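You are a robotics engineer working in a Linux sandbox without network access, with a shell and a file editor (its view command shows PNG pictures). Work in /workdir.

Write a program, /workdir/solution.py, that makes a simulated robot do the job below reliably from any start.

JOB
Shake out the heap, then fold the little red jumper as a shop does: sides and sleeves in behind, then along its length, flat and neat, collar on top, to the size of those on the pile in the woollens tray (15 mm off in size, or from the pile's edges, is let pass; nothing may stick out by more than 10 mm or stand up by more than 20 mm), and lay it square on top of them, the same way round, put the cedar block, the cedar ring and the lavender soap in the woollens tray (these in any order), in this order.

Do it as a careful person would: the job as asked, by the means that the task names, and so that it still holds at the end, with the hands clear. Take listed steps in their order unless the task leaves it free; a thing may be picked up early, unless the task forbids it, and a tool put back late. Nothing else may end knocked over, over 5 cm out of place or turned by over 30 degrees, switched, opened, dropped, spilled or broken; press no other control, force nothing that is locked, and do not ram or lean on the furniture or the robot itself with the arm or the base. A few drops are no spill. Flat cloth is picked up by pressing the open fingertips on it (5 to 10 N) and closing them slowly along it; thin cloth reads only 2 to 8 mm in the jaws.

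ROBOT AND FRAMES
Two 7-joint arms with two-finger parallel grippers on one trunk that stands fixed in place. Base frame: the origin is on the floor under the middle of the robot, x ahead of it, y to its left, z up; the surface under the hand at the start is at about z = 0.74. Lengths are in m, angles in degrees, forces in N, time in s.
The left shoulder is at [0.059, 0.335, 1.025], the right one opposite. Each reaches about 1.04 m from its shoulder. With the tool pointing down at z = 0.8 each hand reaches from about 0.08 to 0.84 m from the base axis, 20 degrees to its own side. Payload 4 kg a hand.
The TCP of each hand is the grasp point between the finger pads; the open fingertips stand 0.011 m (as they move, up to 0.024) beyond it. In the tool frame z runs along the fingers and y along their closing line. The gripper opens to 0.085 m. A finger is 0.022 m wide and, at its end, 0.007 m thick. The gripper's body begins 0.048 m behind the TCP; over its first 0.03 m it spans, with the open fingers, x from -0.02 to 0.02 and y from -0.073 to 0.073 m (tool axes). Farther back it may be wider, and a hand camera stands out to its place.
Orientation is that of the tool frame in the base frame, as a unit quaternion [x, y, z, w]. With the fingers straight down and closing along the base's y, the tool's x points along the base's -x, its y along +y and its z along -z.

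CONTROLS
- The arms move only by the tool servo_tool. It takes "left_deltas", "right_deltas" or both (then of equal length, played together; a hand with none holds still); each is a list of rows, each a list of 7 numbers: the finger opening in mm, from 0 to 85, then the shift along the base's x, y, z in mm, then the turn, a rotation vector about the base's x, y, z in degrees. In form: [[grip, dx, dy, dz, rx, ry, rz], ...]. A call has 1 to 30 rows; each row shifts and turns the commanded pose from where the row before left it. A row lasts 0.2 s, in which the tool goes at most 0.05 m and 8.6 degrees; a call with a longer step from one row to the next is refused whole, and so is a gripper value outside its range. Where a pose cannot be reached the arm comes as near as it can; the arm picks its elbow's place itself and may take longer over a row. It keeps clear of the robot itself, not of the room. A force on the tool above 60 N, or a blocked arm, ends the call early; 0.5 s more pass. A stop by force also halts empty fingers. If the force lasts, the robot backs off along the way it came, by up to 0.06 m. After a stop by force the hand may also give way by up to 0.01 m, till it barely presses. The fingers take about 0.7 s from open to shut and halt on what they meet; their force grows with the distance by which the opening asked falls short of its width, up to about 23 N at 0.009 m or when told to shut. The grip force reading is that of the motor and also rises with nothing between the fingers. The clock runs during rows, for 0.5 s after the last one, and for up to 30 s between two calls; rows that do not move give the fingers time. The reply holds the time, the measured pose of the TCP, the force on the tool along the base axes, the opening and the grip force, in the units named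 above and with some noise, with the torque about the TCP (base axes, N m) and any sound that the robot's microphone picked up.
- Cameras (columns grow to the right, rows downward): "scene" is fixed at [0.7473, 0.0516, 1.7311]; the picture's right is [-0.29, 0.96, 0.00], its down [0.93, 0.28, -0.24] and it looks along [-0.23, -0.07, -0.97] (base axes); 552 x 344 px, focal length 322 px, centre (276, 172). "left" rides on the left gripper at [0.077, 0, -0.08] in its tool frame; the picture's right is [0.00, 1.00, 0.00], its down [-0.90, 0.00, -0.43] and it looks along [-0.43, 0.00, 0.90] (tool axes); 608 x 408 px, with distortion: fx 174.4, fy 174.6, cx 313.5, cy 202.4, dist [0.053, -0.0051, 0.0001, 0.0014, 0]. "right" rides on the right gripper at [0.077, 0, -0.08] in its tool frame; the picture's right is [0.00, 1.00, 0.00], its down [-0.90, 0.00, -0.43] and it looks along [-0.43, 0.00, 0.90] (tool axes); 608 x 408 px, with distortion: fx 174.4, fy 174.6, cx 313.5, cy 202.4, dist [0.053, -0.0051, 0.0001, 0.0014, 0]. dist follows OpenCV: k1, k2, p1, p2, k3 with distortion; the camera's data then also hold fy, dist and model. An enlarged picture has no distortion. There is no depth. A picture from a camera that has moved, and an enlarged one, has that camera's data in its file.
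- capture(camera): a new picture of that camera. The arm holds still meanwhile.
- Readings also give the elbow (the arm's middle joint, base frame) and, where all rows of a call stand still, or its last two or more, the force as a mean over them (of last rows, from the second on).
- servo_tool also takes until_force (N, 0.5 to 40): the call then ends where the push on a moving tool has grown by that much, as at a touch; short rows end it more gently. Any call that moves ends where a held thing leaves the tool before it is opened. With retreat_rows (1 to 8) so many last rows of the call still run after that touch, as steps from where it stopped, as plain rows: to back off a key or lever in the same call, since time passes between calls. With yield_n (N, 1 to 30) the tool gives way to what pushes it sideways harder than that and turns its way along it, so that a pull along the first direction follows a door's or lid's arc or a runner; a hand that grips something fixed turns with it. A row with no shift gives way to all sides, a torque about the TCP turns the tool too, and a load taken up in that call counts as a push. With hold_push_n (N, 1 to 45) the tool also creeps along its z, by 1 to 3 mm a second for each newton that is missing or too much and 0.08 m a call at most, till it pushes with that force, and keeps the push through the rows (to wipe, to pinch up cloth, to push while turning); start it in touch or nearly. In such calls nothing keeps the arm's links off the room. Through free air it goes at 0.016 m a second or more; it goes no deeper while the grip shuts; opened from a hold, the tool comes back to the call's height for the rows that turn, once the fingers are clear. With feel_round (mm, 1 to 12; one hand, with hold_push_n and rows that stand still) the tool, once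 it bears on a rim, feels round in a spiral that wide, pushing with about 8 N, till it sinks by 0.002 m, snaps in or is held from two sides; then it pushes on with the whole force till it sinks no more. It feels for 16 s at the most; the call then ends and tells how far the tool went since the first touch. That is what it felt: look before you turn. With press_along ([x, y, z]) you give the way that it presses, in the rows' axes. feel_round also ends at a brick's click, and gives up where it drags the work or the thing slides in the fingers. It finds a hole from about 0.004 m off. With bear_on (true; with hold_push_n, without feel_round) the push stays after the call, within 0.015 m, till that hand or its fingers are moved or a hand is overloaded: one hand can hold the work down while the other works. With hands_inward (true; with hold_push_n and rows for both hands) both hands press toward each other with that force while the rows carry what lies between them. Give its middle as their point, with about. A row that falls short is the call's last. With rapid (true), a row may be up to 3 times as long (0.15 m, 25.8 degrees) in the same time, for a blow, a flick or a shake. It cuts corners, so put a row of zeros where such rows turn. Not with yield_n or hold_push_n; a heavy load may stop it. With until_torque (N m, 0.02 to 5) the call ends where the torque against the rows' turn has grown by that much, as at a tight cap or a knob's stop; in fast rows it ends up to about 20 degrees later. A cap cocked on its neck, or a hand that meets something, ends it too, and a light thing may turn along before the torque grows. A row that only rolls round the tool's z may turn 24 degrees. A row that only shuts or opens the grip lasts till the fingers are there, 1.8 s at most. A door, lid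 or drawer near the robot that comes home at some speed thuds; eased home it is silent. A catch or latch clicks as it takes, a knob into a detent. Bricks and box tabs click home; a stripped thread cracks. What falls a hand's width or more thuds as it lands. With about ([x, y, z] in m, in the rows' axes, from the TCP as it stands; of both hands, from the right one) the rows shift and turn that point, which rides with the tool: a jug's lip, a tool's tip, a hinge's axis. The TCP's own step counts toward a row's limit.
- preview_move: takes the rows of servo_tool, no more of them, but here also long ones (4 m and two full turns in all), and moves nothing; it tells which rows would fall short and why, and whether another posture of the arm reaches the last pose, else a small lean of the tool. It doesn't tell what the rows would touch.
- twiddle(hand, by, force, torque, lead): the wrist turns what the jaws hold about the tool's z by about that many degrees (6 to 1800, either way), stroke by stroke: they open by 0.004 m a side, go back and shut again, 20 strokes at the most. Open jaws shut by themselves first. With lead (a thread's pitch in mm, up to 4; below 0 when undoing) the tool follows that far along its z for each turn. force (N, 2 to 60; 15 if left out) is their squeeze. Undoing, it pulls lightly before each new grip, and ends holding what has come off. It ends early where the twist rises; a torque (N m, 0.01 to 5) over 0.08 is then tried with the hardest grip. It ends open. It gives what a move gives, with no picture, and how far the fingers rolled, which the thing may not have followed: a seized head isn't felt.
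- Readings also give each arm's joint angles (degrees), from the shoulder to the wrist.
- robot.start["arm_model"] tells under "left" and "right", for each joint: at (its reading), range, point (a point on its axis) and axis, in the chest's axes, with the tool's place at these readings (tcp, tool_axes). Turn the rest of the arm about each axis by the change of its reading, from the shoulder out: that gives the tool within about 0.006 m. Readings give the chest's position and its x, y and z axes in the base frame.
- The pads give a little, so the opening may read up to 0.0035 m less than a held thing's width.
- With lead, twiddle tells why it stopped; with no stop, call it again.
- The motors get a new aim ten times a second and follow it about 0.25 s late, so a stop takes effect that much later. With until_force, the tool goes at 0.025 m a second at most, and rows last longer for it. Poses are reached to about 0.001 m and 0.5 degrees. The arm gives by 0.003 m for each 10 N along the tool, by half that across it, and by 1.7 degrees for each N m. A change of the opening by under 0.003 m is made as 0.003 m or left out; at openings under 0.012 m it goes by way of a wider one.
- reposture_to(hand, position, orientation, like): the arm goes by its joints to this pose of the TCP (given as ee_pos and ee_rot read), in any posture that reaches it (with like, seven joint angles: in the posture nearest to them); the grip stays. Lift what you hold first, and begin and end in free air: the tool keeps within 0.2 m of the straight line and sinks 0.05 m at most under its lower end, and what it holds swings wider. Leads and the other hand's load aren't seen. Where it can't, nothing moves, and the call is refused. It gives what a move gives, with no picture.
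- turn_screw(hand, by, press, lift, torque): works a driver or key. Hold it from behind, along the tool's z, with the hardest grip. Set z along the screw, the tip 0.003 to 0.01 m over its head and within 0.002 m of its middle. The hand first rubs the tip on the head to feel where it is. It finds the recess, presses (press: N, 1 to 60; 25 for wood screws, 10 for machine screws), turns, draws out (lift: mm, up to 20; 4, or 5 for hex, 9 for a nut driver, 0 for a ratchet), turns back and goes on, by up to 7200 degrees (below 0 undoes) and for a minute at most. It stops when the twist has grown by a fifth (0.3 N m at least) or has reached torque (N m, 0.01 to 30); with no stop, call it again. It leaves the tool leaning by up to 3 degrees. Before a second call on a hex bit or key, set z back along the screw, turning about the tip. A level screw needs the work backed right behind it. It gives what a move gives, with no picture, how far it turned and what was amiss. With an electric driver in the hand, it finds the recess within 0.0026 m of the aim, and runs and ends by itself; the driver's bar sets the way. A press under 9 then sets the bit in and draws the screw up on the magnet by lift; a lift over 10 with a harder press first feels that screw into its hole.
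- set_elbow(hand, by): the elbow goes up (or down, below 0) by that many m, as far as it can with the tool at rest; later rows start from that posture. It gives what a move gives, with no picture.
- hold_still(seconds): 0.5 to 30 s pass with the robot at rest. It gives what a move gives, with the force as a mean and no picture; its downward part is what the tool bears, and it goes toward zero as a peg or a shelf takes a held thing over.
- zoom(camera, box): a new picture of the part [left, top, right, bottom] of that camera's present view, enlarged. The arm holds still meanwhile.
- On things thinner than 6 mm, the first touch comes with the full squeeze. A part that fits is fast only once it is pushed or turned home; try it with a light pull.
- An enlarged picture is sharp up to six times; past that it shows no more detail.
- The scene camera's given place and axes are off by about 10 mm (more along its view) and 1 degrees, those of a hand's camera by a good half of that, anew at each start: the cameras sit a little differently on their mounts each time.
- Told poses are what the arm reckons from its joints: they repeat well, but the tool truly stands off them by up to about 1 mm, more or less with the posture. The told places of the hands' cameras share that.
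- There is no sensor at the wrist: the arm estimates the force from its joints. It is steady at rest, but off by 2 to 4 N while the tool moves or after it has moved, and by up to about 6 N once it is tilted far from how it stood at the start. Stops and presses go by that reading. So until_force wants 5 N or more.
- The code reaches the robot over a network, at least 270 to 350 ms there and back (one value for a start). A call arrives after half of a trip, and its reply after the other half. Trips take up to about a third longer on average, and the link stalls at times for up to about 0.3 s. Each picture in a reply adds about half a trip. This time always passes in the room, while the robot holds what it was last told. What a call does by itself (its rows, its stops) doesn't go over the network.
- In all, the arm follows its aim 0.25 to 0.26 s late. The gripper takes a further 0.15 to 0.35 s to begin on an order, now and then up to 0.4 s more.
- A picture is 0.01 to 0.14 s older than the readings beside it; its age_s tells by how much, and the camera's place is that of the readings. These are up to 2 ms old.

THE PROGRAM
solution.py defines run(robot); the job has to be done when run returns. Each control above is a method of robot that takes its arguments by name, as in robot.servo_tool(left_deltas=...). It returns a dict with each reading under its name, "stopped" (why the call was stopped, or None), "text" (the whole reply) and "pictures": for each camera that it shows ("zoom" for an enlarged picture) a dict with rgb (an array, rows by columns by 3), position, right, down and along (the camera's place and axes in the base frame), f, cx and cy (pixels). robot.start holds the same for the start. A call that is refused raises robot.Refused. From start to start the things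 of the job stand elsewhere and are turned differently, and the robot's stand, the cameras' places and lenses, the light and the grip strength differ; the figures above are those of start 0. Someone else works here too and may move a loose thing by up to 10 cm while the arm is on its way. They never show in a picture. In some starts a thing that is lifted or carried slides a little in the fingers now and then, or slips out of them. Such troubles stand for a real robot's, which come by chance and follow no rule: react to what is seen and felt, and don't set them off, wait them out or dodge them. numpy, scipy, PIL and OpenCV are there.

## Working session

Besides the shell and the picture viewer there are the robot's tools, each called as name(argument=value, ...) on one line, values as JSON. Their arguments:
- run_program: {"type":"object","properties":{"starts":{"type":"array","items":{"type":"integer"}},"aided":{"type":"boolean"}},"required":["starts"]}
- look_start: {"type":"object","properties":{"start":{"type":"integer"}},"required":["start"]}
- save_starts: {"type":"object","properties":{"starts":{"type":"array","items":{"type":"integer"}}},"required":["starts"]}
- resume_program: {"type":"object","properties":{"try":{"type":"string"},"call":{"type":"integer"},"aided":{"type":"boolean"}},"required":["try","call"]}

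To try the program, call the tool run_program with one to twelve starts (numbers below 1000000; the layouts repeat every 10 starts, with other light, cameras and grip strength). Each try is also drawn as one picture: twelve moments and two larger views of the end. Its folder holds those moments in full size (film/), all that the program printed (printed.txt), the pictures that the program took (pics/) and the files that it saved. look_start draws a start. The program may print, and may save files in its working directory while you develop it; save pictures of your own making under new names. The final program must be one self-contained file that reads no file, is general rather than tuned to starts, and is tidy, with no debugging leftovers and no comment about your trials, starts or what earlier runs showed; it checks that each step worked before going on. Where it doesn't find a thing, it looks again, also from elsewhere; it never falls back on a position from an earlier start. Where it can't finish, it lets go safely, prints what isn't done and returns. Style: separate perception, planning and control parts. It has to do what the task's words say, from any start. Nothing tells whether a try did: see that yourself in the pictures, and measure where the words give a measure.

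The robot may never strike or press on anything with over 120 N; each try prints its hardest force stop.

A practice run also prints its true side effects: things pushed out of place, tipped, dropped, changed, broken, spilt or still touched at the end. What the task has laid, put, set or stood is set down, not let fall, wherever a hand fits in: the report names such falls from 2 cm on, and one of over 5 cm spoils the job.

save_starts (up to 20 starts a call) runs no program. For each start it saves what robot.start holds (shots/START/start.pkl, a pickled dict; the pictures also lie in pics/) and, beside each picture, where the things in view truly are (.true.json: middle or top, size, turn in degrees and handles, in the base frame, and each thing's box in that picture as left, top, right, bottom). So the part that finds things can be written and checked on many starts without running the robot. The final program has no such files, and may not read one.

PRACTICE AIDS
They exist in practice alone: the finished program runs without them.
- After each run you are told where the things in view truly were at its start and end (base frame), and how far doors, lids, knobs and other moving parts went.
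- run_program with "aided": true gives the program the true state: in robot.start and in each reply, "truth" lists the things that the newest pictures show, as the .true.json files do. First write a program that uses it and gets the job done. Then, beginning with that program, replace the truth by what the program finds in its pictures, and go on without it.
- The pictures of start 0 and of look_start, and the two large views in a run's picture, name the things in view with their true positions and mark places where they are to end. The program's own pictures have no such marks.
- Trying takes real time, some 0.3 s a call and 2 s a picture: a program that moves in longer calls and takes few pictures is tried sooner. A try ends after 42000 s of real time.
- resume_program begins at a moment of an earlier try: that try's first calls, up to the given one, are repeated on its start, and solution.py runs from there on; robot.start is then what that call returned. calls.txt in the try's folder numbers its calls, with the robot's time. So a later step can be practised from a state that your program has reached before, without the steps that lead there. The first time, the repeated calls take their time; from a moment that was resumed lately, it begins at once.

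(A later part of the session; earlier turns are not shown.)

```bash
cd /workdir/dev; wc -l src/*.py e5.py; cat src/00_head.py src/20_cloth.py src/30_tool.py
```

```text
   68 src/00_head.py
  101 src/10_camera.py
   90 src/15_things.py
   63 src/17_tray.py
   88 src/20_cloth.py
  133 src/30_tool.py
  134 src/50_control.py
  211 src/60_job.py
   99 e5.py
  987 total
"""Shake out a jumper, fold it, lay it on the pile and put the small things in the tray.

Parts: geometry, perception (pictures in, measures out), planning (measures in,
hand paths out), control (hand paths to the robot) and the job that ties them up.
Lengths are in metres, angles in degrees and finger openings in millimetres.
"""
from dataclasses import dataclass, replace

import cv2
import numpy as np
from scipy import ndimage
from scipy.optimize import least_squares
from scipy.spatial.transform import Rotation

HANDS = ("left", "right")
OTHER = {"left": "right", "right": "left"}
SIDE = {"left": 1, "right": -1}
SHOULDER = {"left": np.array([0.059, 0.335, 1.025]), "right": np.array([0.059, -0.335, 1.025])}
TABLE = 0.74
UP = np.array([0.0, 0.0, 1.0])


class Setback(Exception):
    """A step did not come out as it should."""


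# ---------------------------------------------------------------- geometry

def norm(v):
    return float(np.linalg.norm(v))


def unit(v):
    return np.asarray(v, float) / (norm(v) + 1e-12)


def azimuth(v):
    return float(np.degrees(np.arctan2(v[1], v[0])))


def heading(angle):
    return np.array([np.cos(np.radians(angle)), np.sin(np.radians(angle))])


def wrap(angle, period=360):
    return (angle + period / 2) % period - period / 2


def above(xy, height):
    return np.array([xy[0], xy[1], TABLE + height])


@dataclass
class Frame:
    """A frame on the table: v runs along the azimuth `angle`, u to the left of that."""
    origin: np.ndarray
    angle: float

    @property
    def axes(self):
        return np.array([heading(self.angle + 90), heading(self.angle)])

    def world(self, uv):
        return self.origin + np.asarray(uv, float) @ self.axes

    def local(self, xy):
        return (np.asarray(xy, float)[..., :2] - self.origin) @ self.axes.T



# The jumper lying flat, in a frame at the middle of its hem with v toward the collar.
HEM_WIDTH, CHEST_WIDTH = 0.257, 0.304
ARMPIT, NECK_BASE, COLLAR_TIP = 0.206, 0.352, 0.369
SHOULDER_SLOPE = 28.0


def shoulder_line(u):
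    return NECK_BASE - (np.abs(u) - 0.061) * np.tan(np.radians(SHOULDER_SLOPE))


def red_pixels(view):
    return np.argwhere(red_mask(view.rgb))[:, ::-1].astype(float)


def lowest_height(view, under):
    """Height over the table of the lowest cloth that hangs under a point, or None if none shows."""
    rays = view.rays(red_pixels(view)) if red_mask(view.rgb).any() else np.zeros((0, 3))
    along = rays[:, :2] @ (under[:2] - view.position[:2]) / np.sum(rays[:, :2] ** 2, axis=1)
    points = view.position + rays * along[:, None]
    heights = points[(along > 0) & (np.linalg.norm(points[:, :2] - under[:2], axis=1) < 0.2), 2]
    return float(np.sort(heights)[:10].mean() - TABLE) if len(heights) > 30 else None


def trailing_end(view, direction):
    """The end of a dragged-out strand that lies farthest in a direction: its middle and its azimuth."""
    points = view.on_plane(red_pixels(view), 0.006)
    along = points @ direction
    behind = along.max() - along
    near = np.linalg.norm(points - points[np.argmax(along)], axis=1)
    end = points[(behind < 0.04) & (near < 0.07)].mean(0)
    stem = points[(behind > 0.05) & (behind < 0.09) & (near < 0.12)]
    return end, azimuth(end - stem.mean(0) if len(stem) else direction)


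class Cloth:
    """The jumper's outline as seen from above."""

    def __init__(self, view, frame=BASE, u_range=(-1.1, 0.0), v_range=(0.18, 0.95), height=0.004, step=0.0015):
        self.view = view
        self.plan = Plan(view, frame, u_range, v_range, height, step)
        red, _ = tints(self.plan)
        self.mask = largest(opened(closed(self.plan.seen & (red > 0.42) & (self.plan.rgb[..., 0] > 16), 2), 1))
        self.points = self.plan.points(self.mask)
        self.area = len(self.points) * step ** 2

    def covers(self, xy):
        return self.plan.sample(self.mask, xy) > 0.5

    def outline(self):
        lines = cv2.findContours(self.mask.astype(np.uint8), cv2.RETR_EXTERNAL, cv2.CHAIN_APPROX_NONE)[0]
        return self.plan.world(max(lines, key=len)[:, 0])

    def edge(self, start, direction, reach):
        """How far from `start` the cloth ends in a direction (`reach` if it doesn't)."""
        steps = np.arange(0, reach, 0.001)
        bare = ~self.covers(start + steps[:, None] * direction)
        return steps[np.argmax(bare)] if bare.any() else reach

    def corners(self, leg=0.022):
        """The outline's outward corners, each with the direction in which it points."""
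        line = self.outline()
        count = int(leg / self.plan.step)
        a, b = np.roll(line, count, 0) - line, np.roll(line, -count, 0) - line
        a, b = (side / (np.linalg.norm(side, axis=1, keepdims=True) + 1e-9) for side in (a, b))
        sharpness = np.sum(a * b, axis=1)
        peaks = (sharpness > -0.62) & (sharpness == ndimage.maximum_filter1d(sharpness, count, mode="wrap"))
        found = [(line[i], -unit(a[i] + b[i])) for i in np.flatnonzero(peaks)]
        return [(xy, out) for xy, out in found if not self.covers((xy + 0.008 * out)[None])[0]]


def find_hem(cloth, collarward):
    """The frame of the jumper by its hem, and the hem's width; None if no hem shows."""
    best, corners = None, cloth.corners()
    for a, a_out in corners:
        for b, b_out in corners:
            width, frame = norm(a - b), Frame((a + b) / 2, azimuth(a - b) - 90)
            if not 0.2 < width < 0.285 or abs(wrap(frame.angle - collarward)) > 45:
                continue
            across = np.linspace(-0.42, 0.42, 25) * width
            inside = np.mean([cloth.covers(frame.world(np.c_[across, 0 * across + v])) for v in (0.02, 0.04, 0.08)])
            outside = np.mean(cloth.covers(frame.world(np.c_[across, 0 * across - 0.015])))
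            square = (a_out @ heading(frame.angle + 135) + b_out @ heading(frame.angle - 135)) / 2
            score = inside - outside + square - 8 * abs(width - HEM_WIDTH)
            if score > (best[0] if best else 1.25):
                best = score, frame, width
    return best and best[1:]

# ---------------------------------------------------------------- planning

WRIST = 0.3095       # from the wrist's centre to the TCP
ARM_SPAN = 0.705     # the wrist stays this near its shoulder
FAST, BRISK, EASY, SLOW = 0.12, 0.075, 0.045, 0.02   # metres a row


@dataclass
class Aim:
    """Where a hand is to be; what is None stays as it is."""
    pos: np.ndarray = None
    rot: Rotation = None
    grip: float = None


@dataclass
class Step:
    """A straight stretch of the path of one hand or both."""
    aims: dict
    speed: float = EASY
    rows: int = 1


def tool(camera, lean=0.0, toward=None):
    """Fingers down with the camera on the side of an azimuth, then leant toward an azimuth."""
    x, y = heading(camera if toward is None else toward)
    upright = Rotation.from_euler("z", camera, degrees=True) * Rotation.from_euler("x", 180, degrees=True)
    return Rotation.from_rotvec(np.radians(lean) * np.array([y, -x, 0])) * upright


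def wrist_span(hand, pos, rot):
    return norm(pos - WRIST * rot.apply(UP) - SHOULDER[hand])


def within_reach(hand, pos, rot):
    """The orientation, leant away from the shoulder just as far as the arm needs."""
    out = pos - SHOULDER[hand]
    fingers = rot.apply(UP)
    allowed = np.arccos(np.clip((out @ out + WRIST ** 2 - ARM_SPAN ** 2) / (2 * WRIST * norm(out)), -1, 1))
    excess = np.arccos(np.clip(fingers @ unit(out), -1, 1)) - allowed
    return Rotation.from_rotvec(unit(np.cross(fingers, out)) * excess) * rot if excess > 0 else rot


def tip_reach(opening):
    """How far the fingertips stand beyond the TCP."""
    return float(np.interp(opening, [0, 20, 40, 60, 85], [0.0237, 0.0237, 0.0221, 0.0186, 0.0105]))


def tips_at(xy, height, rot, opening=0):
    """The TCP's place that brings the fingertips over xy with their lowest corner at that height."""
    corner = 0.011 * abs(rot.apply([1, 0, 0])[2])
    return above(xy, height + corner) - tip_reach(opening) * rot.apply(UP)



@dataclass
class Pinch:
    """A pinch of cloth: its middle on the table, the tool's orientation and the opening it starts from."""
    xy: np.ndarray
    rot: Rotation
    opening: float = 40
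    floor: float = -0.003     # the height that the fingertips are sent to


def pinch_tool(hand, xy, camera, least=0.0):
    """Jaws level and the camera toward an azimuth, leant that way as far as the reach needs."""
    out = azimuth(xy - SHOULDER[hand][:2])
    for swing in (0, 10, 20, 30, 45, 60):
        toward = camera + np.clip(wrap(out - camera), -swing, swing)
        for lean in np.arange(least, 33 + swing / 4, 2):
            rot = tool(toward, lean)
            if wrist_span(hand, tips_at(xy, 0.03, rot), rot) < ARM_SPAN:
                return rot
    raise Setback(f"the {hand} hand can't reach the cloth")


def pinch_steps(pinches):
    """Down onto the cloth with open fingers, then slowly shut, the fingertips keeping their height."""
    def stage(part, lift=0.0, lagging=0.0):
        return {hand: Aim(tips_at(p.xy, p.floor + lift, p.rot, min(part + lagging, 1) * p.opening), p.rot,
                          part * p.opening) for hand, p in pinches.items()}

    count = 4 if max(p.opening for p in pinches.values()) > 50 else 3
    closing = [Step(stage(1 - row / count, lagging=1 / count)) for row in range(1, count + 1)]
    return [Step(stage(1, 0.035), EASY), Step(stage(1), SLOW), Step(stage(1)), *closing, Step(stage(0), rows=2)]


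def pair(middle, height, span, line=90.0, lean=25.0, pitch=0.0, twist=0.0, grip=None):
    """Both hands with their fingertips `span` apart, the left one toward the azimuth `line`.

    The fingers lean toward each other by `lean` and, by `pitch`, toward the line's right.
    """
    aims = {}
    for hand in HANDS:
        inward = line + 90 + 90 * SIDE[hand]
        xy = np.asarray(middle) - span / 2 * heading(inward)
        rot = Rotation.from_rotvec(-np.radians(pitch) * np.r_[heading(line), 0]) \
            * tool(inward + SIDE[hand] * twist, lean, inward)
        for _ in range(4):
            rot = within_reach(hand, tips_at(xy, height, rot), rot)
        aims[hand] = Aim(tips_at(xy, height, rot), rot, grip)
    return aims


def single(hand, xy, height, rot, grip=None):
    """One hand with its fingertips at a place."""
    for _ in range(4):
        rot = within_reach(hand, tips_at(xy, height, rot), rot)
    return {hand: Aim(tips_at(xy, height, rot), rot, grip)}


def pause(hands, rows, grip=None):
    return Step({hand: Aim(grip=grip) for hand in hands}, rows=rows)


def raised(aims, by):
    return {hand: Aim(aim.pos + by * UP, aim.rot) for hand, aim in aims.items()}


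def let_go(aims, opening=30, lift=0.05):
    """Opens the hands where they stand and lifts them off."""
    return [pause(aims, 1, opening), pause(aims, 3), Step(raised(aims, lift), 0.025)]


REST = Aim(np.array([0.44, 0.12, 1.0]), tool(-60, 20), 85)
SIDE_WATCH = {"left": Aim(np.array([0.42, 0.02, 0.98]), tool(-90, 55), 85),
              "right": Aim(np.array([0.36, -0.71, 1.04]), tool(0, 15, 90), 85)}


def over(xy):
    """The right hand's pose for a picture of the table round a point."""
    return Aim(np.array([xy[0] - 0.07, xy[1], 1.13]), tool(0, 20), 85)
```

```bash
cd /workdir/dev; cat src/50_control.py src/60_job.py
```

```text
# ----------------------------------------------------------------- control

class Arms:
    """Plays steps as servo rows, keeps the commanded poses and takes pictures."""

    POSTURE = {"left": [-5, 35, -50, 88, 15, 65, 10], "right": [-55, 33, -70, 92, 28, 78, -12]}

    def __init__(self, robot):
        self.robot = robot
        self.reply = robot.start
        self.settled = set()
        self.mount = {camera: np.zeros(6) for camera in (*HANDS, "scene")}
        self.aim = {hand: Aim(*self.measured(hand), min(85.0, round(self.width(hand)))) for hand in HANDS}

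    def measured(self, hand):
        return np.array(self.reply[hand + "_ee_pos"]), Rotation.from_quat(self.reply[hand + "_ee_rot"])

    def width(self, hand):
        return 1000 * self.reply[hand + "_width"]

    def force(self, hand):
        return np.array(self.reply[hand + "_wrist_force"])

    def pos(self, hand):
        return self.aim[hand].pos.copy()

    def look(self, camera):
        return View(self.robot.capture(camera=camera)["pictures"][camera], self.mount[camera])

    def look_closer(self, camera, view, points):
        """An enlarged picture of the points; `view` is that camera's present view."""
        reply = self.robot.zoom(camera=camera, box=view.box(points))
        return View(reply["pictures"]["zoom"], self.mount[camera])

    def reposture(self, hand, aim):
        """Takes a free hand to a pose in its working posture, from which servo moves let it drift."""
        pos, rot = self.measured(hand)
        if hand in self.settled and norm(pos - aim.pos) < 0.005 and (rot * aim.rot.inv()).magnitude() < 0.02:
            return
        try:
            self.reply = self.robot.reposture_to(hand=hand, position=aim.pos.tolist(),
                                                 orientation=aim.rot.as_quat().tolist(), like=self.POSTURE[hand])
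        except self.robot.Refused as refusal:
            print('refused', refusal)
            self.go(Step({hand: aim}, BRISK))
        self.aim[hand] = Aim(*self.measured(hand), self.aim[hand].grip)
        self.settled.add(hand)

    def move(self, *steps, touching=False, **options):
        """Plays the steps. Returns None if all went through, else why they ended."""
        hands = [hand for hand in HANDS if any(hand in step.aims for step in steps)]
        track = [{hand: self.aim[hand] for hand in hands}]
        for step in steps:
            track += self._divide(track[-1], step)
        for first in range(0, len(track) - 1, 30):
            ended = self._play(track[first + 1:first + 31], touching or first + 31 < len(track), options)
            if ended:
                return ended
        return None

    def go(self, *steps, **options):
        """Plays steps that have to go through."""
        ended = self.move(*steps, **options)
        if ended:
            raise Setback(f"a move ended early: {ended}")

    def holds(self, hand):
        return self.aim[hand].grip == 0 and self.width(hand) > 0.7

    def tips(self, hand):
        aim = self.aim[hand]
        return aim.pos + tip_reach(aim.grip) * aim.rot.apply(UP)

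    def pinch(self, pinches, *before):
        """Pinches cloth with one hand or both; returns the hands that came up empty."""
        steps = pinch_steps(pinches)
        self.go(*before, Step(raised(steps[0].aims, 0.02), BRISK), Step(steps[0].aims, EASY))
        if self.move(*steps[1:], touching=True):
            self.move(Step(steps[-1].aims, rows=3), touching=True)
        return [hand for hand in pinches if not self.holds(hand)]

    @staticmethod
    def _stride(a, b):
        return b.pos - a.pos, (b.rot * a.rot.inv()).as_rotvec(degrees=True)

    def _divide(self, start, step):
        """The poses of a step, row by row."""
        turn_limit = 8.4 if step.speed <= EASY else 22.0
        count = step.rows
        while True:
            poses = [{} for _ in range(count)]
            worst = 0.0
            for hand, first in start.items():
                given = {k: v for k, v in vars(step.aims.get(hand, Aim())).items() if v is not None}
                goal = replace(first, **given)
                goal.rot = within_reach(hand, goal.pos, goal.rot)
                shift, turn = self._stride(first, goal)
                last = first
                for row, pose in enumerate(poses, 1):
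                    part = row / count
                    pos = first.pos + part * shift
                    rot = within_reach(hand, pos, Rotation.from_rotvec(part * turn, degrees=True) * first.rot)
                    pose[hand] = Aim(pos, rot, first.grip + part * (goal.grip - first.grip))
                    moved, turned = self._stride(last, pose[hand])
                    worst = max(worst, norm(moved) / step.speed, norm(turned) / turn_limit)
                    last = pose[hand]
            if worst <= 1 or count >= 120:
                return poses
            count = min(120, max(count + 1, int(np.ceil(count * worst))))

    def _play(self, poses, touching, options):
        rows = {}
        for hand in poses[0]:
            aims = [self.aim[hand]] + [pose[hand] for pose in poses]
            strides = [self._stride(a, b) for a, b in zip(aims, aims[1:])]
            rows[hand + "_deltas"] = [[float(np.clip(aim.grip, 0, 85)), *(1000 * shift).tolist(), *turn.tolist()]
                                      for aim, (shift, turn) in zip(aims[1:], strides)]
            if any(norm(shift) > 0.0499 or norm(turn) > 8.55 for shift, turn in strides):
                options = dict(options, rapid=True)
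        self.reply = self.robot.servo_tool(**rows, **options)
        self.settled -= set(poses[0])
        ended = self.reply["stopped"]
        for hand, aim in poses[-1].items():
            pos, rot = self.measured(hand)
            miss, twist = map(norm, self._stride(aim, Aim(pos, rot)))
            if miss > 0.014 or twist > 5:
                ended = ended or "fell short"
            if ended:
                self.aim[hand] = Aim(pos, rot, aim.grip)
            else:
                self.aim[hand] = aim if touching or miss < 0.0025 else replace(aim, pos=pos)
        return ended



# --------------------------------------------------------------------- job

class Job:
    """The steps of the job, each checked by a look or by the fingers."""

    HANG_AT = {"left": np.array([0.42, -0.41]), "right": np.array([0.42, -0.28])}
    CUFF_HANG = 0.66     # only from a cuff does the jumper hang this long

    def __init__(self, robot):
        self.arms = Arms(robot)
        self.tray = self.pile = None

    # --- getting ready

    def get_ready(self):
        """Brings the arms into their working posture and finds how their cameras sit."""
        arms = self.arms
        views = [(hand, View(arms.reply["pictures"][hand])) for hand in HANDS]
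        for hand in ("right", "left"):
            arms.reposture(hand, Aim(np.array([0.44, 0.33 * SIDE[hand], 1.08]), tool(0)))
        for hand in HANDS:
            side = SIDE[hand]
            for pos, rot in (([0.58, 0.08 * side, 1.12], tool(0, 10)), ([0.62, 0.10 * side, 1.0], tool(-90 * side, 15)),
                             ([0.62, 0.05 * side, 0.93], tool(0, 15)), ([0.60, 0.0, 0.98], tool(90 * side, 15, 0))):
                arms.go(Step({hand: Aim(np.array(pos), rot)}, BRISK))
                views.append((hand, arms.look(hand)))
            arms.go(Step({hand: Aim(np.array([0.40, 0.38 * side, 1.1]), tool(0))}, BRISK))
        arms.mount.update(calibrate([(hand, thing) for hand, view in views for thing in find_things(view)]))

    def measure_pile(self):
        arms = self.arms
        for x, y in ((0.37, 0.02), (0.37, -0.03), (0.40, 0.07), (0.33, 0.0)):
            arms.go(Step({"left": Aim(np.array([x, y, 1.12]), tool(0), 85)}, BRISK))
            view = arms.look("left")
            self.tray = find_tray(view)
            self.pile = self.tray and find_pile(view, self.tray)
            if self.pile:
                return
        raise Setback("the pile in the tray wasn't found")

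    def see_cloth(self, around, closer=True):
        """The jumper from above, with the left hand out of the way."""
        arms = self.arms
        aims = {"left": REST, "right": over(around)}
        away = {hand: aim for hand, aim in aims.items() if norm(arms.pos(hand) - aim.pos) > 0.005}
        if away:
            arms.go(Step(away, FAST))
        for hand, aim in aims.items():
            arms.reposture(hand, aim)
        cloth = Cloth(arms.look("right"))
        if cloth.area < 0.008:
            raise Setback("the jumper isn't in view")
        if not closer:
            return cloth
        margin = [above(xy + shift, 0) for xy in cloth.outline()[::5] for shift in (-0.025, 0.025)]
        return Cloth(arms.look_closer("right", cloth.view, margin))

    def take(self, pinches, *before, inward=None):
        """Pinches till every hand holds cloth, each time wider, deeper and farther in."""
        for _ in range(3):
            empty = self.arms.pinch(pinches, *before)
            print('pinch', {h: (p.opening, round(self.arms.width(h), 1), self.arms.force(h)[2]) for h, p in pinches.items()})
            if not empty:
                return
            before = let_go({hand: self.arms.aim[hand] for hand in empty}, 40)
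            pinches = {hand: replace(p, xy=p.xy + (0.007 * inward[hand] if inward else 0), floor=p.floor - 0.001,
                                     opening=min(80, p.opening + 14)) for hand, p in pinches.items() if hand in empty}
        raise Setback("the fingers don't get hold of the cloth")

    def carry(self, hands, *steps):
        """A move with cloth in these hands."""
        self.arms.go(*steps)
        if not all(self.arms.holds(hand) for hand in hands):
            raise Setback("the cloth slipped out of the fingers")

    # --- shaking out

    def grab_heap(self):
        arms = self.arms
        for height in (0.022, 0.008, -0.002):
            cloth = self.see_cloth([0.47, -0.36], closer=False)
            depth = cv2.distanceTransform(cloth.mask.astype(np.uint8), cv2.DIST_L2, 3)
            xy = cloth.plan.points(depth > 0.8 * depth.max()).mean(0) + getattr(self, 'jitter', 0)
            rot = pinch_tool("left", xy, -65, 15)
            arms.go(Step({"right": SIDE_WATCH["right"]}, FAST), Step(single("left", xy, 0.16, rot, 85), FAST),
                    Step(single("left", xy, 0.08, rot), EASY))
            arms.move(Step(single("left", xy, height, rot), 0.03))
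            arms.move(pause(["left"], 1, 0))
            if arms.holds("left"):
                return "left"
            arms.go(*let_go({"left": arms.aim["left"]}, 85, 0.12))
        raise Setback("the fingers don't get hold of the heap")

    def hang(self, hand, height, shakes, *first):
        """Lifts the jumper by one hand and shakes it; returns how long it hangs."""
        arms, other, xy = self.arms, OTHER[hand], self.HANG_AT[hand]
        rot = tool(-65, 75) if hand == "left" else tool(45, 70)

        def at(h, speed=FAST):
            return Step(single(hand, xy, h, rot), speed)

        shake = [pause([hand], 1), at(height - 0.11), pause([hand], 1), at(height)] * shakes
        self.carry([hand], *first, Step({**at(height).aims, other: SIDE_WATCH[other]}, 0.1), *shake, pause([hand], 2))
        for _ in range(3):
            lowest = lowest_height(arms.look(other), xy)
            print('lowest', lowest, 'L', lowest and height - lowest)
            if lowest is not None and (lowest > 0.02 or height > 0.77):
                return height - lowest
            height = height - 0.2 if lowest is None else 0.79
            self.carry([hand], at(height), pause([hand], 2))
        raise Setback("the hanging jumper isn't in view")

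    def pinch_lowest(self, hand, length):
        """Drags the hanging jumper's lowest end out on the table; the other hand pinches it there."""
        arms, other, xy = self.arms, OTHER[hand], self.HANG_AT[hand]
        way, rot = np.array([0.0, SIDE[hand]]), arms.aim[hand].rot
        low = tool(-65, 25) if hand == "left" else tool(45, 20)
        self.carry([hand], Step(single(hand, xy, length, rot), BRISK),
                   Step(single(hand, xy + 0.18 * way, max(length - 0.18, 0.1), low if length < 0.55 else rot), 0.06))
        end, pointing = trailing_end(arms.look(other), -way)
        print('end', end, pointing)
        camera = 90 * SIDE[hand] + np.clip(wrap(pointing + 90 * SIDE[hand]), -35, 35)
        self.take({other: Pinch(end, pinch_tool(other, end, camera, 18), 70)},
                  inward={other: heading(pointing + 180)})

    def find_cuffs(self):
        """Hands the jumper to and fro by its lowest point, till each hand holds a cuff."""
        arms = self.arms
        hand = self.grab_heap()
        length = self.hang(hand, 0.56, 2, Step(raised({hand: arms.aim[hand]}, 0.1), 0.06))
        for _ in range(4):
            self.pinch_lowest(hand, length)
            if length > self.CUFF_HANG:
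                return length
            old, hand = hand, OTHER[hand]
            lifted = raised({hand: arms.aim[hand]}, 0.06)
            length = self.hang(hand, 0.79, 0, Step({old: Aim(grip=85)}), Step(lifted, rows=2),
                               Step({old: Aim(arms.pos(old) + [0, 0.06 * SIDE[old], 0.08]), **raised(lifted, 0.06)}, BRISK))
        raise Setback("the cuffs weren't found")

    def lay_by_cuffs(self, span):
        """Stretches the sleeves, shakes the body down and lays it out with the hem toward the robot."""
        arms = self.arms

        def spread(x, height, span):
            return pair([x, -0.15 - span / 2], height, span, lean=12, pitch=50 * height)

        low = min(HANDS, key=lambda hand: arms.pos(hand)[2])
        self.carry(HANDS, Step(raised({low: arms.aim[low]}, 0.1), BRISK), Step(spread(0.40, 0.40, span - 0.05), 0.09))
        arms.move(Step(spread(0.40, 0.40, span + 0.07), 0.005), until_force=5)
        span = arms.tips("left")[1] - arms.tips("right")[1] - 0.008
        print('span', span)
        if not all(arms.holds(hand) for hand in HANDS):
            raise Setback("a cuff slipped out of the fingers")
        laid = spread(0.55, 0.03, span)
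        self.carry(HANDS, Step(spread(0.40, 0.40, span)), Step(spread(0.38, 0.31, span), FAST), pause(HANDS, 1),
                   Step(spread(0.36, 0.40, span), FAST), pause(HANDS, 1),
                   Step(spread(0.27, 0.28, span), 0.06), Step(laid, 0.05))
        arms.go(*let_go(laid, 50, 0.075))
        return np.array([0.45, -0.15 - span / 2])

    def lay_by_hem(self, around):
        """Lifts the jumper by the corners of its hem and draws it out flat, the hem toward the robot."""
        hem = find_hem(self.see_cloth(around), 0)
        print('hem', hem)
        if not hem:
            raise Setback("the hem doesn't show")
        frame, width = hem
        span, opening = width - 0.034, getattr(self, 'opening', 44)
        places = {hand: frame.world([SIDE[hand] * span / 2, opening / 2000 - 0.008]) for hand in HANDS}
        self.take({hand: Pinch(xy, pinch_tool(hand, xy, frame.angle - 90 * SIDE[hand], 10), opening)
                   for hand, xy in places.items()}, inward={hand: heading(frame.angle) for hand in HANDS})
        span = min(span, HEM_WIDTH - 0.034) + 0.002
        laid = pair([0.275, -0.39], 0.012, span, lean=12, pitch=25)
        self.carry(HANDS, Step(pair(frame.world([0, 0.05]), 0.1, span, frame.angle + 90, 20), 0.06),
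                   Step(pair([0.52, -0.41], 0.54, span, lean=25, pitch=35), 0.09), pause(HANDS, 1),
                   Step(pair([0.53, -0.41], 0.46, span, lean=25, pitch=35), FAST), pause(HANDS, 1),
                   Step(pair([0.68, -0.39], 0.52, span, lean=30, pitch=45), BRISK), pause(HANDS, 1),
                   Step(pair([0.66, -0.39], 0.38, span, lean=28, pitch=35), 0.06), Step(laid, 0.055))
        self.arms.go(*let_go(laid))
        return np.array([0.48, -0.39])

    def take_shoulders(self, cloth, frame):
        opening, pinches, inward = getattr(self, 'opening', 44), {}, {}
        for hand in HANDS:
            u = 0.092 * SIDE[hand]
            out = frame.angle + SHOULDER_SLOPE * SIDE[hand]
            start = frame.world([u, shoulder_line(u)]) - 0.04 * heading(out)
            found = cloth.edge(start, heading(out), 0.07)
            print('shoulder edge', hand, found - 0.04)
            xy = start + ((found if found < 0.07 else 0.04) + 0.007 - opening / 2000) * heading(out)
            pinches[hand] = Pinch(xy, pinch_tool(hand, xy, out - 90 * SIDE[hand], 10), opening)
            inward[hand] = -heading(out)
        self.take(pinches, inward=inward)
        left, right = (self.arms.tips(hand)[:2] for hand in HANDS)
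        return (left + right) / 2, norm(left - right)

    def lay_by_shoulders(self, middle, span):
        """Lifts the jumper by its shoulders and draws it out flat, the collar toward the robot."""
        twist, span = getattr(self, 'twist', 0), span + 0.004
        laid = pair([0.30, -0.39], 0.012, span, lean=15, pitch=25, twist=twist - 15)
        self.carry(HANDS, Step(pair(middle - [0.02, 0], 0.1, span, lean=28), 0.06),
                   Step(pair([0.5, -0.39], 0.47, span, lean=28, pitch=28), 0.08), pause(HANDS, 1),
                   Step(pair([0.51, -0.39], 0.39, span, lean=28, pitch=28), FAST), pause(HANDS, 1),
                   Step(pair([0.53, -0.39], 0.47, span, lean=28, pitch=28), FAST), pause(HANDS, 1),
                   Step(pair([0.67, -0.39], 0.38, span, lean=28, pitch=35, twist=twist), 0.06), pause(HANDS, 1),
                   Step(laid, 0.05))
        self.arms.go(*let_go(laid))
        return np.array([0.46, -0.39])
```

```bash
cd /workdir/dev; cat e5.py; cat var.py devwrap.py build.sh
```

```text
def variant(robot, n):
    T=robot.truth; return VAR.get(round(robot.start['pictures']['scene']['f'],1),0)%n
def flip(job,*p):
    try: _flip(job,*p)
    except Setback as e: print('FLIP FAILED',e); job.arms.move(*let_go({'right':job.arms.aim['right']}))
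def _flip(job,P,out,Q,opening=30,arc=0.04,mode='u',tilt=0,drop=0.010,bite=0.007):
    """right hand: pinch at edge point P (outward azimuth out), carry it to Q."""
    a=job.arms; n=heading(out)
    if mode=='u':
        xy=P+(bite-opening/2000)*n; cam=out+90
        cam=cam if abs(wrap(cam))<=100 else cam+180
        rot=pinch_tool('right',xy,wrap(cam)); end=Rotation.from_rotvec(np.radians(tilt)*np.r_[n[1],-n[0],0])*rot
    elif mode=='v':
        xy=P-0.008*n; cam=wrap(out+180); cam=cam if abs(cam)<=125 else wrap(out)
        rot=tool(cam,min(tilt,22),out+180); end=tool(cam,min(tilt,22),out)
    else:
        xy=P; cam=wrap(out,180); rot=end=pinch_tool('right',xy,cam)
    job.take({'right':Pinch(xy,rot,opening)},inward={'right':-n})
    steps=[]
    for k in (1,2,3,4):
        t=k/4; c=(1-np.cos(np.pi*t))/2
        r=Rotation.from_rotvec((end*rot.inv()).as_rotvec()*t)*rot
        steps.append(Step(single('right',xy+(Q-xy)*c,drop*t+arc*np.sin(np.pi*t),r),0.04))
    a.go(*steps); print('   carried w',a.width('right'))
    a.go(*let_go(steps[-1].aims,24))
def run(robot):
    job=Job(robot); a=job.arms; k=variant(robot,12); print('variant',k)
    job.opening=(44,32,54)[k%3]; job.twist=0 if k<10 else (45 if k==10 else -40)
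    job.jitter=np.random.default_rng(k).uniform(-.02,.02,2)
    job.get_ready(); job.measure_pile(); print(job.pile,job.tray,a.mount)
    L=job.find_cuffs()
    c=job.lay_by_cuffs(L); c=job.lay_by_hem(c)
    cloth=job.see_cloth(c); hem=find_hem(cloth,0); print('hem',hem)
    frame=hem[0] if hem else Frame(np.array([0.265,-0.39]),0)
    c=job.lay_by_shoulders(*job.take_shoulders(cloth,frame))
    cloth=job.see_cloth(c); hem=find_hem(cloth,180); print('hem',hem)
    J=lambda:robot.truth['little red jumper']
    def truth_frame():
        o=np.array(J()['own_corners'])[:,:2]; neck=np.array(J()['neck'])[:2]
        return Frame(neck-0.356*heading(180),180)
    F=hem[0] if hem else truth_frame(); W=0.086
    def ends(s):
        o=F.local(np.array(J()['own_corners'])); i=0 if (o[3,0]>o[2,0])==(s>0) else 1
        return o[i],o[3-i]
    def hem_op(s,m):
        v=0.06 if m==3 else 0.014 if m!=2 else 0.008
        e=cloth.edge(F.world([0,v]),heading(F.angle+90*s),0.145); e=e if e<0.145 else 0.13
        print('hem op',s,m,e)
        flip(job,F.world([s*e,v]),F.angle+90*s,F.world([s*(0.16-e+0.014),v]),(30,30,30,30,44,22)[m],0.035,'v' if m==2 else 'u',(0,28,22,0,15,15)[m])
    def sleeve_op(s,m):
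        if m==0:
            u,v=ends(s)[1]; out=F.angle+s*55; P=F.world([u,v])
        elif m in(1,2):
            v=(0.24,0.17)[m-1]; uv=F.local(cloth.points); u=s*(s*uv[np.abs(uv[:,1]-v)<0.004,0]).max(); out=F.angle+90*s; P=F.world([u,v])
        else: return
        print('sleeve op',s,m,u,v)
        flip(job,P,out,F.world([s*(2*W+0.014)-u,v]),36,0.8*(abs(u)-W),'u',20,0.014)
    def cuff_op(s):
        cuff,head=ends(s); d=F.world(cuff)-F.world(head); print('cuff op',s,cuff,head)
        flip(job,F.world(cuff)-0.012*unit(d),azimuth(d),F.world([-s*0.02,0.05]),66,0.12,'c',0,0.02)
    for s in (1,-1):
        m=(k+(s<0)*2)%4
        if m<3: sleeve_op(s,m); cloth=job.see_cloth(c)
        cuff_op(s); cloth=job.see_cloth(c)
        if m==3: sleeve_op(s,1); cloth=job.see_cloth(c)
        hem_op(s,(k//2+(s<0)*3)%6); cloth=job.see_cloth(c)
    # length fold
    P={}
    for h in HANDS:
        u=-SIDE[h]*0.068; e=cloth.edge(F.world([u,0.27]),heading(F.angle),0.1); xy=F.world([u,0.27+e+0.007-0.02])
        P[h]=Pinch(xy,pinch_tool(h,xy,F.angle+90*SIDE[h],22),40)
    job.take(P,inward={h:-heading(F.angle) for h in HANDS})
    v0=F.local((P['left'].xy+P['right'].xy)/2)[1]; v1=COLLAR_TIP-v0+0.012; steps=[]
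    for t in np.linspace(0,1,7)[1:]:
        steps.append(Step(pair(F.world([0,v0+(v1-v0)*(1-np.cos(np.pi*t))/2]),0.018*t+0.12*np.sin(np.pi*t),0.138,F.angle-90,26,pitch=25-25*t),0.04))
    job.carry(HANDS,*steps); a.go(*let_go(steps[-1].aims,26))
    cloth=job.see_cloth([0.5,-0.39])
    # transfer
    P={}; m=k%3
    for h in HANDS:
        s=-SIDE[h]
        if m==0:
            xy=F.world([s*0.066,0.028]); P[h]=Pinch(xy,pinch_tool(h,xy,F.angle+90*SIDE[h],24),72,-0.001)
        elif m==1:
            e=cloth.edge(F.world([0,0.045]),heading(F.angle+90*s),0.11); xy=F.world([s*(e-0.014),0.045]); P[h]=Pinch(xy,pinch_tool(h,xy,F.angle+180),44,-0.001)
        else:
            xy=F.world([s*0.066,0.026]); P[h]=Pinch(xy,pinch_tool(h,xy,F.angle+180-45*SIDE[h],20),84,-0.001)
    job.take(P)
    span=norm(a.tips('left')-a.tips('right')); G=job.pile.frame; tw=(0,80,45)[m]; ln=(26,12,22)[m]; vg=0.088-(0.028,0.045,0.026)[m]
    print('span',span)
    job.carry(HANDS,Step(pair(F.world([0,0.08]),0.12,span,F.angle-90,ln,twist=tw),0.04),Step(pair(F.world([0,0.15]),0.25,span,F.angle-90,ln,twist=tw),0.04),
        Step(pair(G.world([0,-0.095]),0.25,span,G.angle+90,ln,twist=tw),0.045),pause(HANDS,2))
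    a.look_closer('scene',View(robot.start['pictures']['scene']),[above(G.world(p),z) for p in((.15,.15),(-.15,-.2),(.15,-.2),(-.15,.15)) for z in (0,.25)])
    laid=pair(G.world([0,vg]),PILE_TOP+0.012,span,G.angle+90,ln,twist=tw)
    job.carry(HANDS,Step(pair(G.world([0,-0.092]),PILE_TOP+0.088+vg,span,G.angle+90,ln,twist=tw),0.03),Step(pair(G.world([0,0.0]),PILE_TOP+0.085,span,G.angle+90,ln,twist=tw),0.03),Step(laid,0.025))
    a.go(*let_go(laid,50,0.08),Step({'right':Aim(np.array([0.42,-0.3,1.05]),tool(0)),'left':Aim(np.r_[G.world([0.05,-0.07]),1.05],tool(0),85)},BRISK))
    v=a.look('left'); a.look_closer('left',v,[above(p,0.04) for p in job.tray.corners()])
    a.go(Step({'left':Aim(np.r_[G.world([0.1,0.0]),0.93],tool(-90,45),85)},BRISK)); a.look('left')

VAR={322.0: 0, 391.9: 1, 301.6: 2, 297.3: 3, 387.3: 4, 308.5: 5, 295.2: 6, 401.3: 7, 342.0: 8, 303.6: 9, 415.2: 10, 457.0: 11, 384.5: 12, 288.3: 13, 472.6: 18, 327.2: 15, 398.6: 16, 269.2: 17, 441.4: 19}

# ---- development wrapper
import time as _time, builtins as _b, traceback as _tb
_LOG=open('log.txt','w')
np.set_printoptions(precision=3, suppress=True, linewidth=200)
def print(*a,**k): _b.print(*a,file=_LOG,flush=True)
class _Proxy:
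    def __init__(s,r): s._r=r; s.start=r.start; s.Refused=r.Refused; s.n=0; s.truth={}; s._t(r.start); s.t0=_time.time()
    def _t(s,o):
        T=o.get('truth')
        if T:
            for t in (T['things'] if isinstance(T,dict) else T):
                if t['name'] not in s.truth or 'folded' not in t['name'] or t['centre'][2]>0.77: s.truth[t['name']]=t
    def __getattr__(s,name):
        def f(**kw):
            t=_time.time(); o=getattr(s._r,name)(**kw); s.n+=1; s._t(o)
            if name in('capture','zoom'):
                j=s.truth.get('little red jumper') if o.get('truth') else None
                print(f"[{s.n}] {name} {kw['camera']}", *( ['T',str(j['own_corners']).replace(' ',''),j['neck'],j['lies_open'],j['top_z']] if j and name=='capture' else []))
            elif name=='preview_move': print(f"[{s.n}] preview",o['text'])
            else:
                n=len(kw.get('left_deltas') or kw.get('right_deltas') or [])
                hs=[h for h in HANDS if h+'_deltas' in kw or kw.get('hand')==h] or HANDS
                print(f"[{s.n}] {name[:5]} n{n}{'r' if kw.get('rapid') else ''} {_time.time()-t:.0f}s t={o['time_s']}",*[f"{h[0].upper()}{np.round(o[h+'_ee_pos'],3).tolist()} w{1000*o[h+'_width']:.1f} F{o[h+'_wrist_force']} q{np.round(o[h+'_joint angles']).astype(int).tolist()}".replace(', ',',') for h in hs])
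                extra=[l for l in o['text'].split('\n') if l and not l.startswith(('time_s','left_','right_','chest','right joints allow','left joints allow','truth'))]
                if extra: print('     text:',' | '.join(extra)[:300])
            return o
        return f
_run=run
_play0=Arms._play
def _play1(s,poses,touching,options):
    e=_play0(s,poses,touching,options)
    if e=='fell short': print('     SHORT',{h:(a.pos,round(norm(s._stride(a,Aim(*s.measured(h)))[1]),1)) for h,a in poses[-1].items()})
    return e
Arms._play=_play1
def run(robot):
    p=_Proxy(robot)
    try: _run(p)
    except Exception: print(_tb.format_exc()); _b.print('EXC',_tb.format_exc().strip().split('\n')[-1])
    print('real',round(_time.time()-p.t0))
#!/bin/bash
# usage: build.sh [experiment.py]   (with the development wrapper);  build.sh final
cd /workdir/dev
if [ "$1" = final ]; then cat src/*.py > ../solution.py; else cat src/*.py var.py $1 devwrap.py > ../solution.py; fi
```

```bash
cd /workdir/dev; sed -i 's/return pair(\[x, -0.15 - span \/ 2\], height, span, lean=12, pitch=50 \* height)/return pair([x, -0.15 - span \/ 2], height, span, lean=12 - 25 * height, pitch=50 * height)/' src/60_job.py; grep -n "def spread" -A2 src/60_job.py; ./build.sh e5.py; cat mock.py | head -120; python3 mock.py 0 q 2>&1 | tail -40
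```

```text
147:        def spread(x, height, span):
148-            return pair([x, -0.15 - span / 2], height, span, lean=12 - 25 * height, pitch=50 * height)
149-
import sys,os,pickle,numpy as np,cv2,importlib.util
sys.path.insert(0,'/workdir/dev')
from kin import Kin
from scipy.spatial.transform import Rotation as Rot
HALF=np.array([[0,0],[.1285,0],[.15,.18],[.16,.03],[.21,.03],[.215,.22],[.128,.316],[.061,.352],[.047,.369],[0,.356]])
BODY=np.vstack([HALF,HALF[::-1]*[-1,1]])
TH=np.array([[0,0],[.1285,0],[.14,.1],[.25,.18],[.38,.18],[.38,.21],[0,.206]]); TLAY=np.vstack([TH,TH[::-1]*[-1,1]])
class Mock:
    class Refused(Exception): pass
    def __init__(s,n=0):
        s.start=pickle.load(open(f'/workdir/shots/{n}/start.pkl','rb'))
        s.K={h:Kin(s.start['arm_model'][h]) for h in('left','right')}; s.q={h:s.K[h].at.copy() for h in s.K}; s.g={h:85 for h in s.K}; s.t=0; s.stage=0; s.awake=0
    def pose(s,h): x,R,_,_=s.K[h].fk(s.q[h]); return x,Rot.from_matrix(R)
    def out(s,**k):
        o={'stopped':None,'text':'','time_s':round(s.t,1),'pictures':{}}
        for h in s.K:
            p,r=s.pose(h); o.update({h+'_ee_pos':p.round(4).tolist(),h+'_ee_rot':r.as_quat().tolist(),h+'_width':max(s.g[h],5)/1000,h+'_wrist_force':[0,0,0],h+'_joint angles':np.degrees(s.q[h]).round().tolist()})
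        o.update(k); return o
    def reposture_to(s,hand,position,orientation,like=None):
        q=L=np.radians(like)
        for _ in range(8): q,e=s.K[hand].ik(np.array(position),Rot.from_quat(orientation),q+0.3*(L-q))
        s.q[hand]=q; assert e<2e-3,e; s.t+=4; return s.out()
    def hold_still(s,seconds): s.t+=seconds; return s.out()
    def servo_tool(s,rapid=False,**kw):
        both=max(s.g.values())==0; held=min(s.g.values())==0
        for h in s.K:
            rows=kw.get(h+'_deltas')
            if not rows: continue
            assert len(rows)<=30; p,r=s.pose(h); n=len(rows)
            for w in rows:
                k=3 if rapid else 1
                assert np.linalg.norm(w[1:4])<=50*k and np.linalg.norm(w[4:])<=8.6*k and 0<=w[0]<=85,w
                p=p+np.array(w[1:4])/1000; r=Rot.from_rotvec(w[4:],degrees=True)*r; s.g[h]=w[0]
                s.q[h],e=s.K[h].ik(p,r,s.q[h])
                if e>3e-3: print('unreach',h,p.round(3),round(e,3),np.degrees(s.q[h]).round())
                if kw.get('until_force') and len(kw)>2 and w is rows[len(rows)*2//3]: break
        if both and min(s.g.values())>0: s.stage+=1
        s.t+=0.85+0.2*n
        if held or min(s.g.values())==0: s.awake+=0.85+0.2*n
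        return s.out(stopped='force' if kw.get('until_force') else None)
    def frame(s): return sol.Frame(np.array([[.33,-.52],[.265,-.39],[.63,-.39]][min(s.stage,3)-1]),[0,0,180][min(s.stage,3)-1])
    def cam(s,c):
        cam=dict(s.start['pictures'][c])
        if c!='scene':
            p,r=s.pose(c); cam.update(position=p+r.apply([.077,0,-.08]),right=r.apply([0,1,0]),down=r.apply([-.903,0,-.43]),along=r.apply([-.43,0,.903]))
        im=np.full_like(cam['rgb'],150); held=[h for h in s.K if s.g[h]<10]; v=sol.View(cam)
        if s.stage:
            B=TLAY if s.stage==1 else BODY
            B=np.vstack([np.linspace(a,b,10) for a,b in zip(B,np.roll(B,-1,0))])
            cv2.fillPoly(im,[np.clip(v.project([sol.above(x,.004) for x in s.frame().world(B)]),-3000,3000).round().astype(np.int32)],(120,40,20))
        else:
            if held:
                h=held[0]; p=s.pose(h)[0]; L=0.72 if h=='right' else .38; sg=1 if h=='right' else -1; z=p[2]-np.linspace(0,L-.03,60)
                P=np.c_[np.full(60,p[0]),p[1]+sg*np.maximum(.74-z,0),np.maximum(z,.745)]
            else: P=np.c_[np.full(60,.46),np.linspace(-.4,-.25,60),np.full(60,.76)]
            for u,x in zip(v.project(P),P):
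                if np.abs(u).max()<2000: cv2.circle(im,tuple(map(int,u)),int(cam['f']*(.03 if held else .08)/np.linalg.norm(x-cam['position'])),(120,40,20),-1)
        cam['rgb']=im; return cam
    def truth(s):
        F=s.frame(); w=lambda uv:[*F.world(uv).round(3).tolist(),.745]
        return [{'name':'little red jumper','own_corners':[w([.185,.03]),w([-.185,.03]),w([-.153,.3]),w([.153,.3])],'neck':w([0,.356]),'lies_open':1,'top_z':.75}]
    def capture(s,camera): s.t+=.5; return s.out(pictures={camera:s.cam(camera)},truth=s.truth())
    def zoom(s,camera,box): s.t+=.5; return s.out(pictures={'zoom':s.cam(camera)},truth=s.truth())
if __name__=='__main__':
    os.chdir('/tmp'); sp=importlib.util.spec_from_file_location('sol','/workdir/solution.py'); sol=importlib.util.module_from_spec(sp); sys.modules['sol']=sol; sp.loader.exec_module(sol)
    sol.find_tray=lambda v:sol.Box(sol.Frame(np.array([.42,.05]),2),np.array([.27,.29]))
    sol.find_pile=lambda v,t:sol.Box(sol.Frame(np.array([.44,.02]),2),np.array([.171,.176]))
    m=Mock(int(sys.argv[1]) if len(sys.argv)>1 else 0); sol.run(m); print('awake',m.awake)
    if len(sys.argv)<3: print(open('log.txt').read())
awake 124.80000000000004
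```

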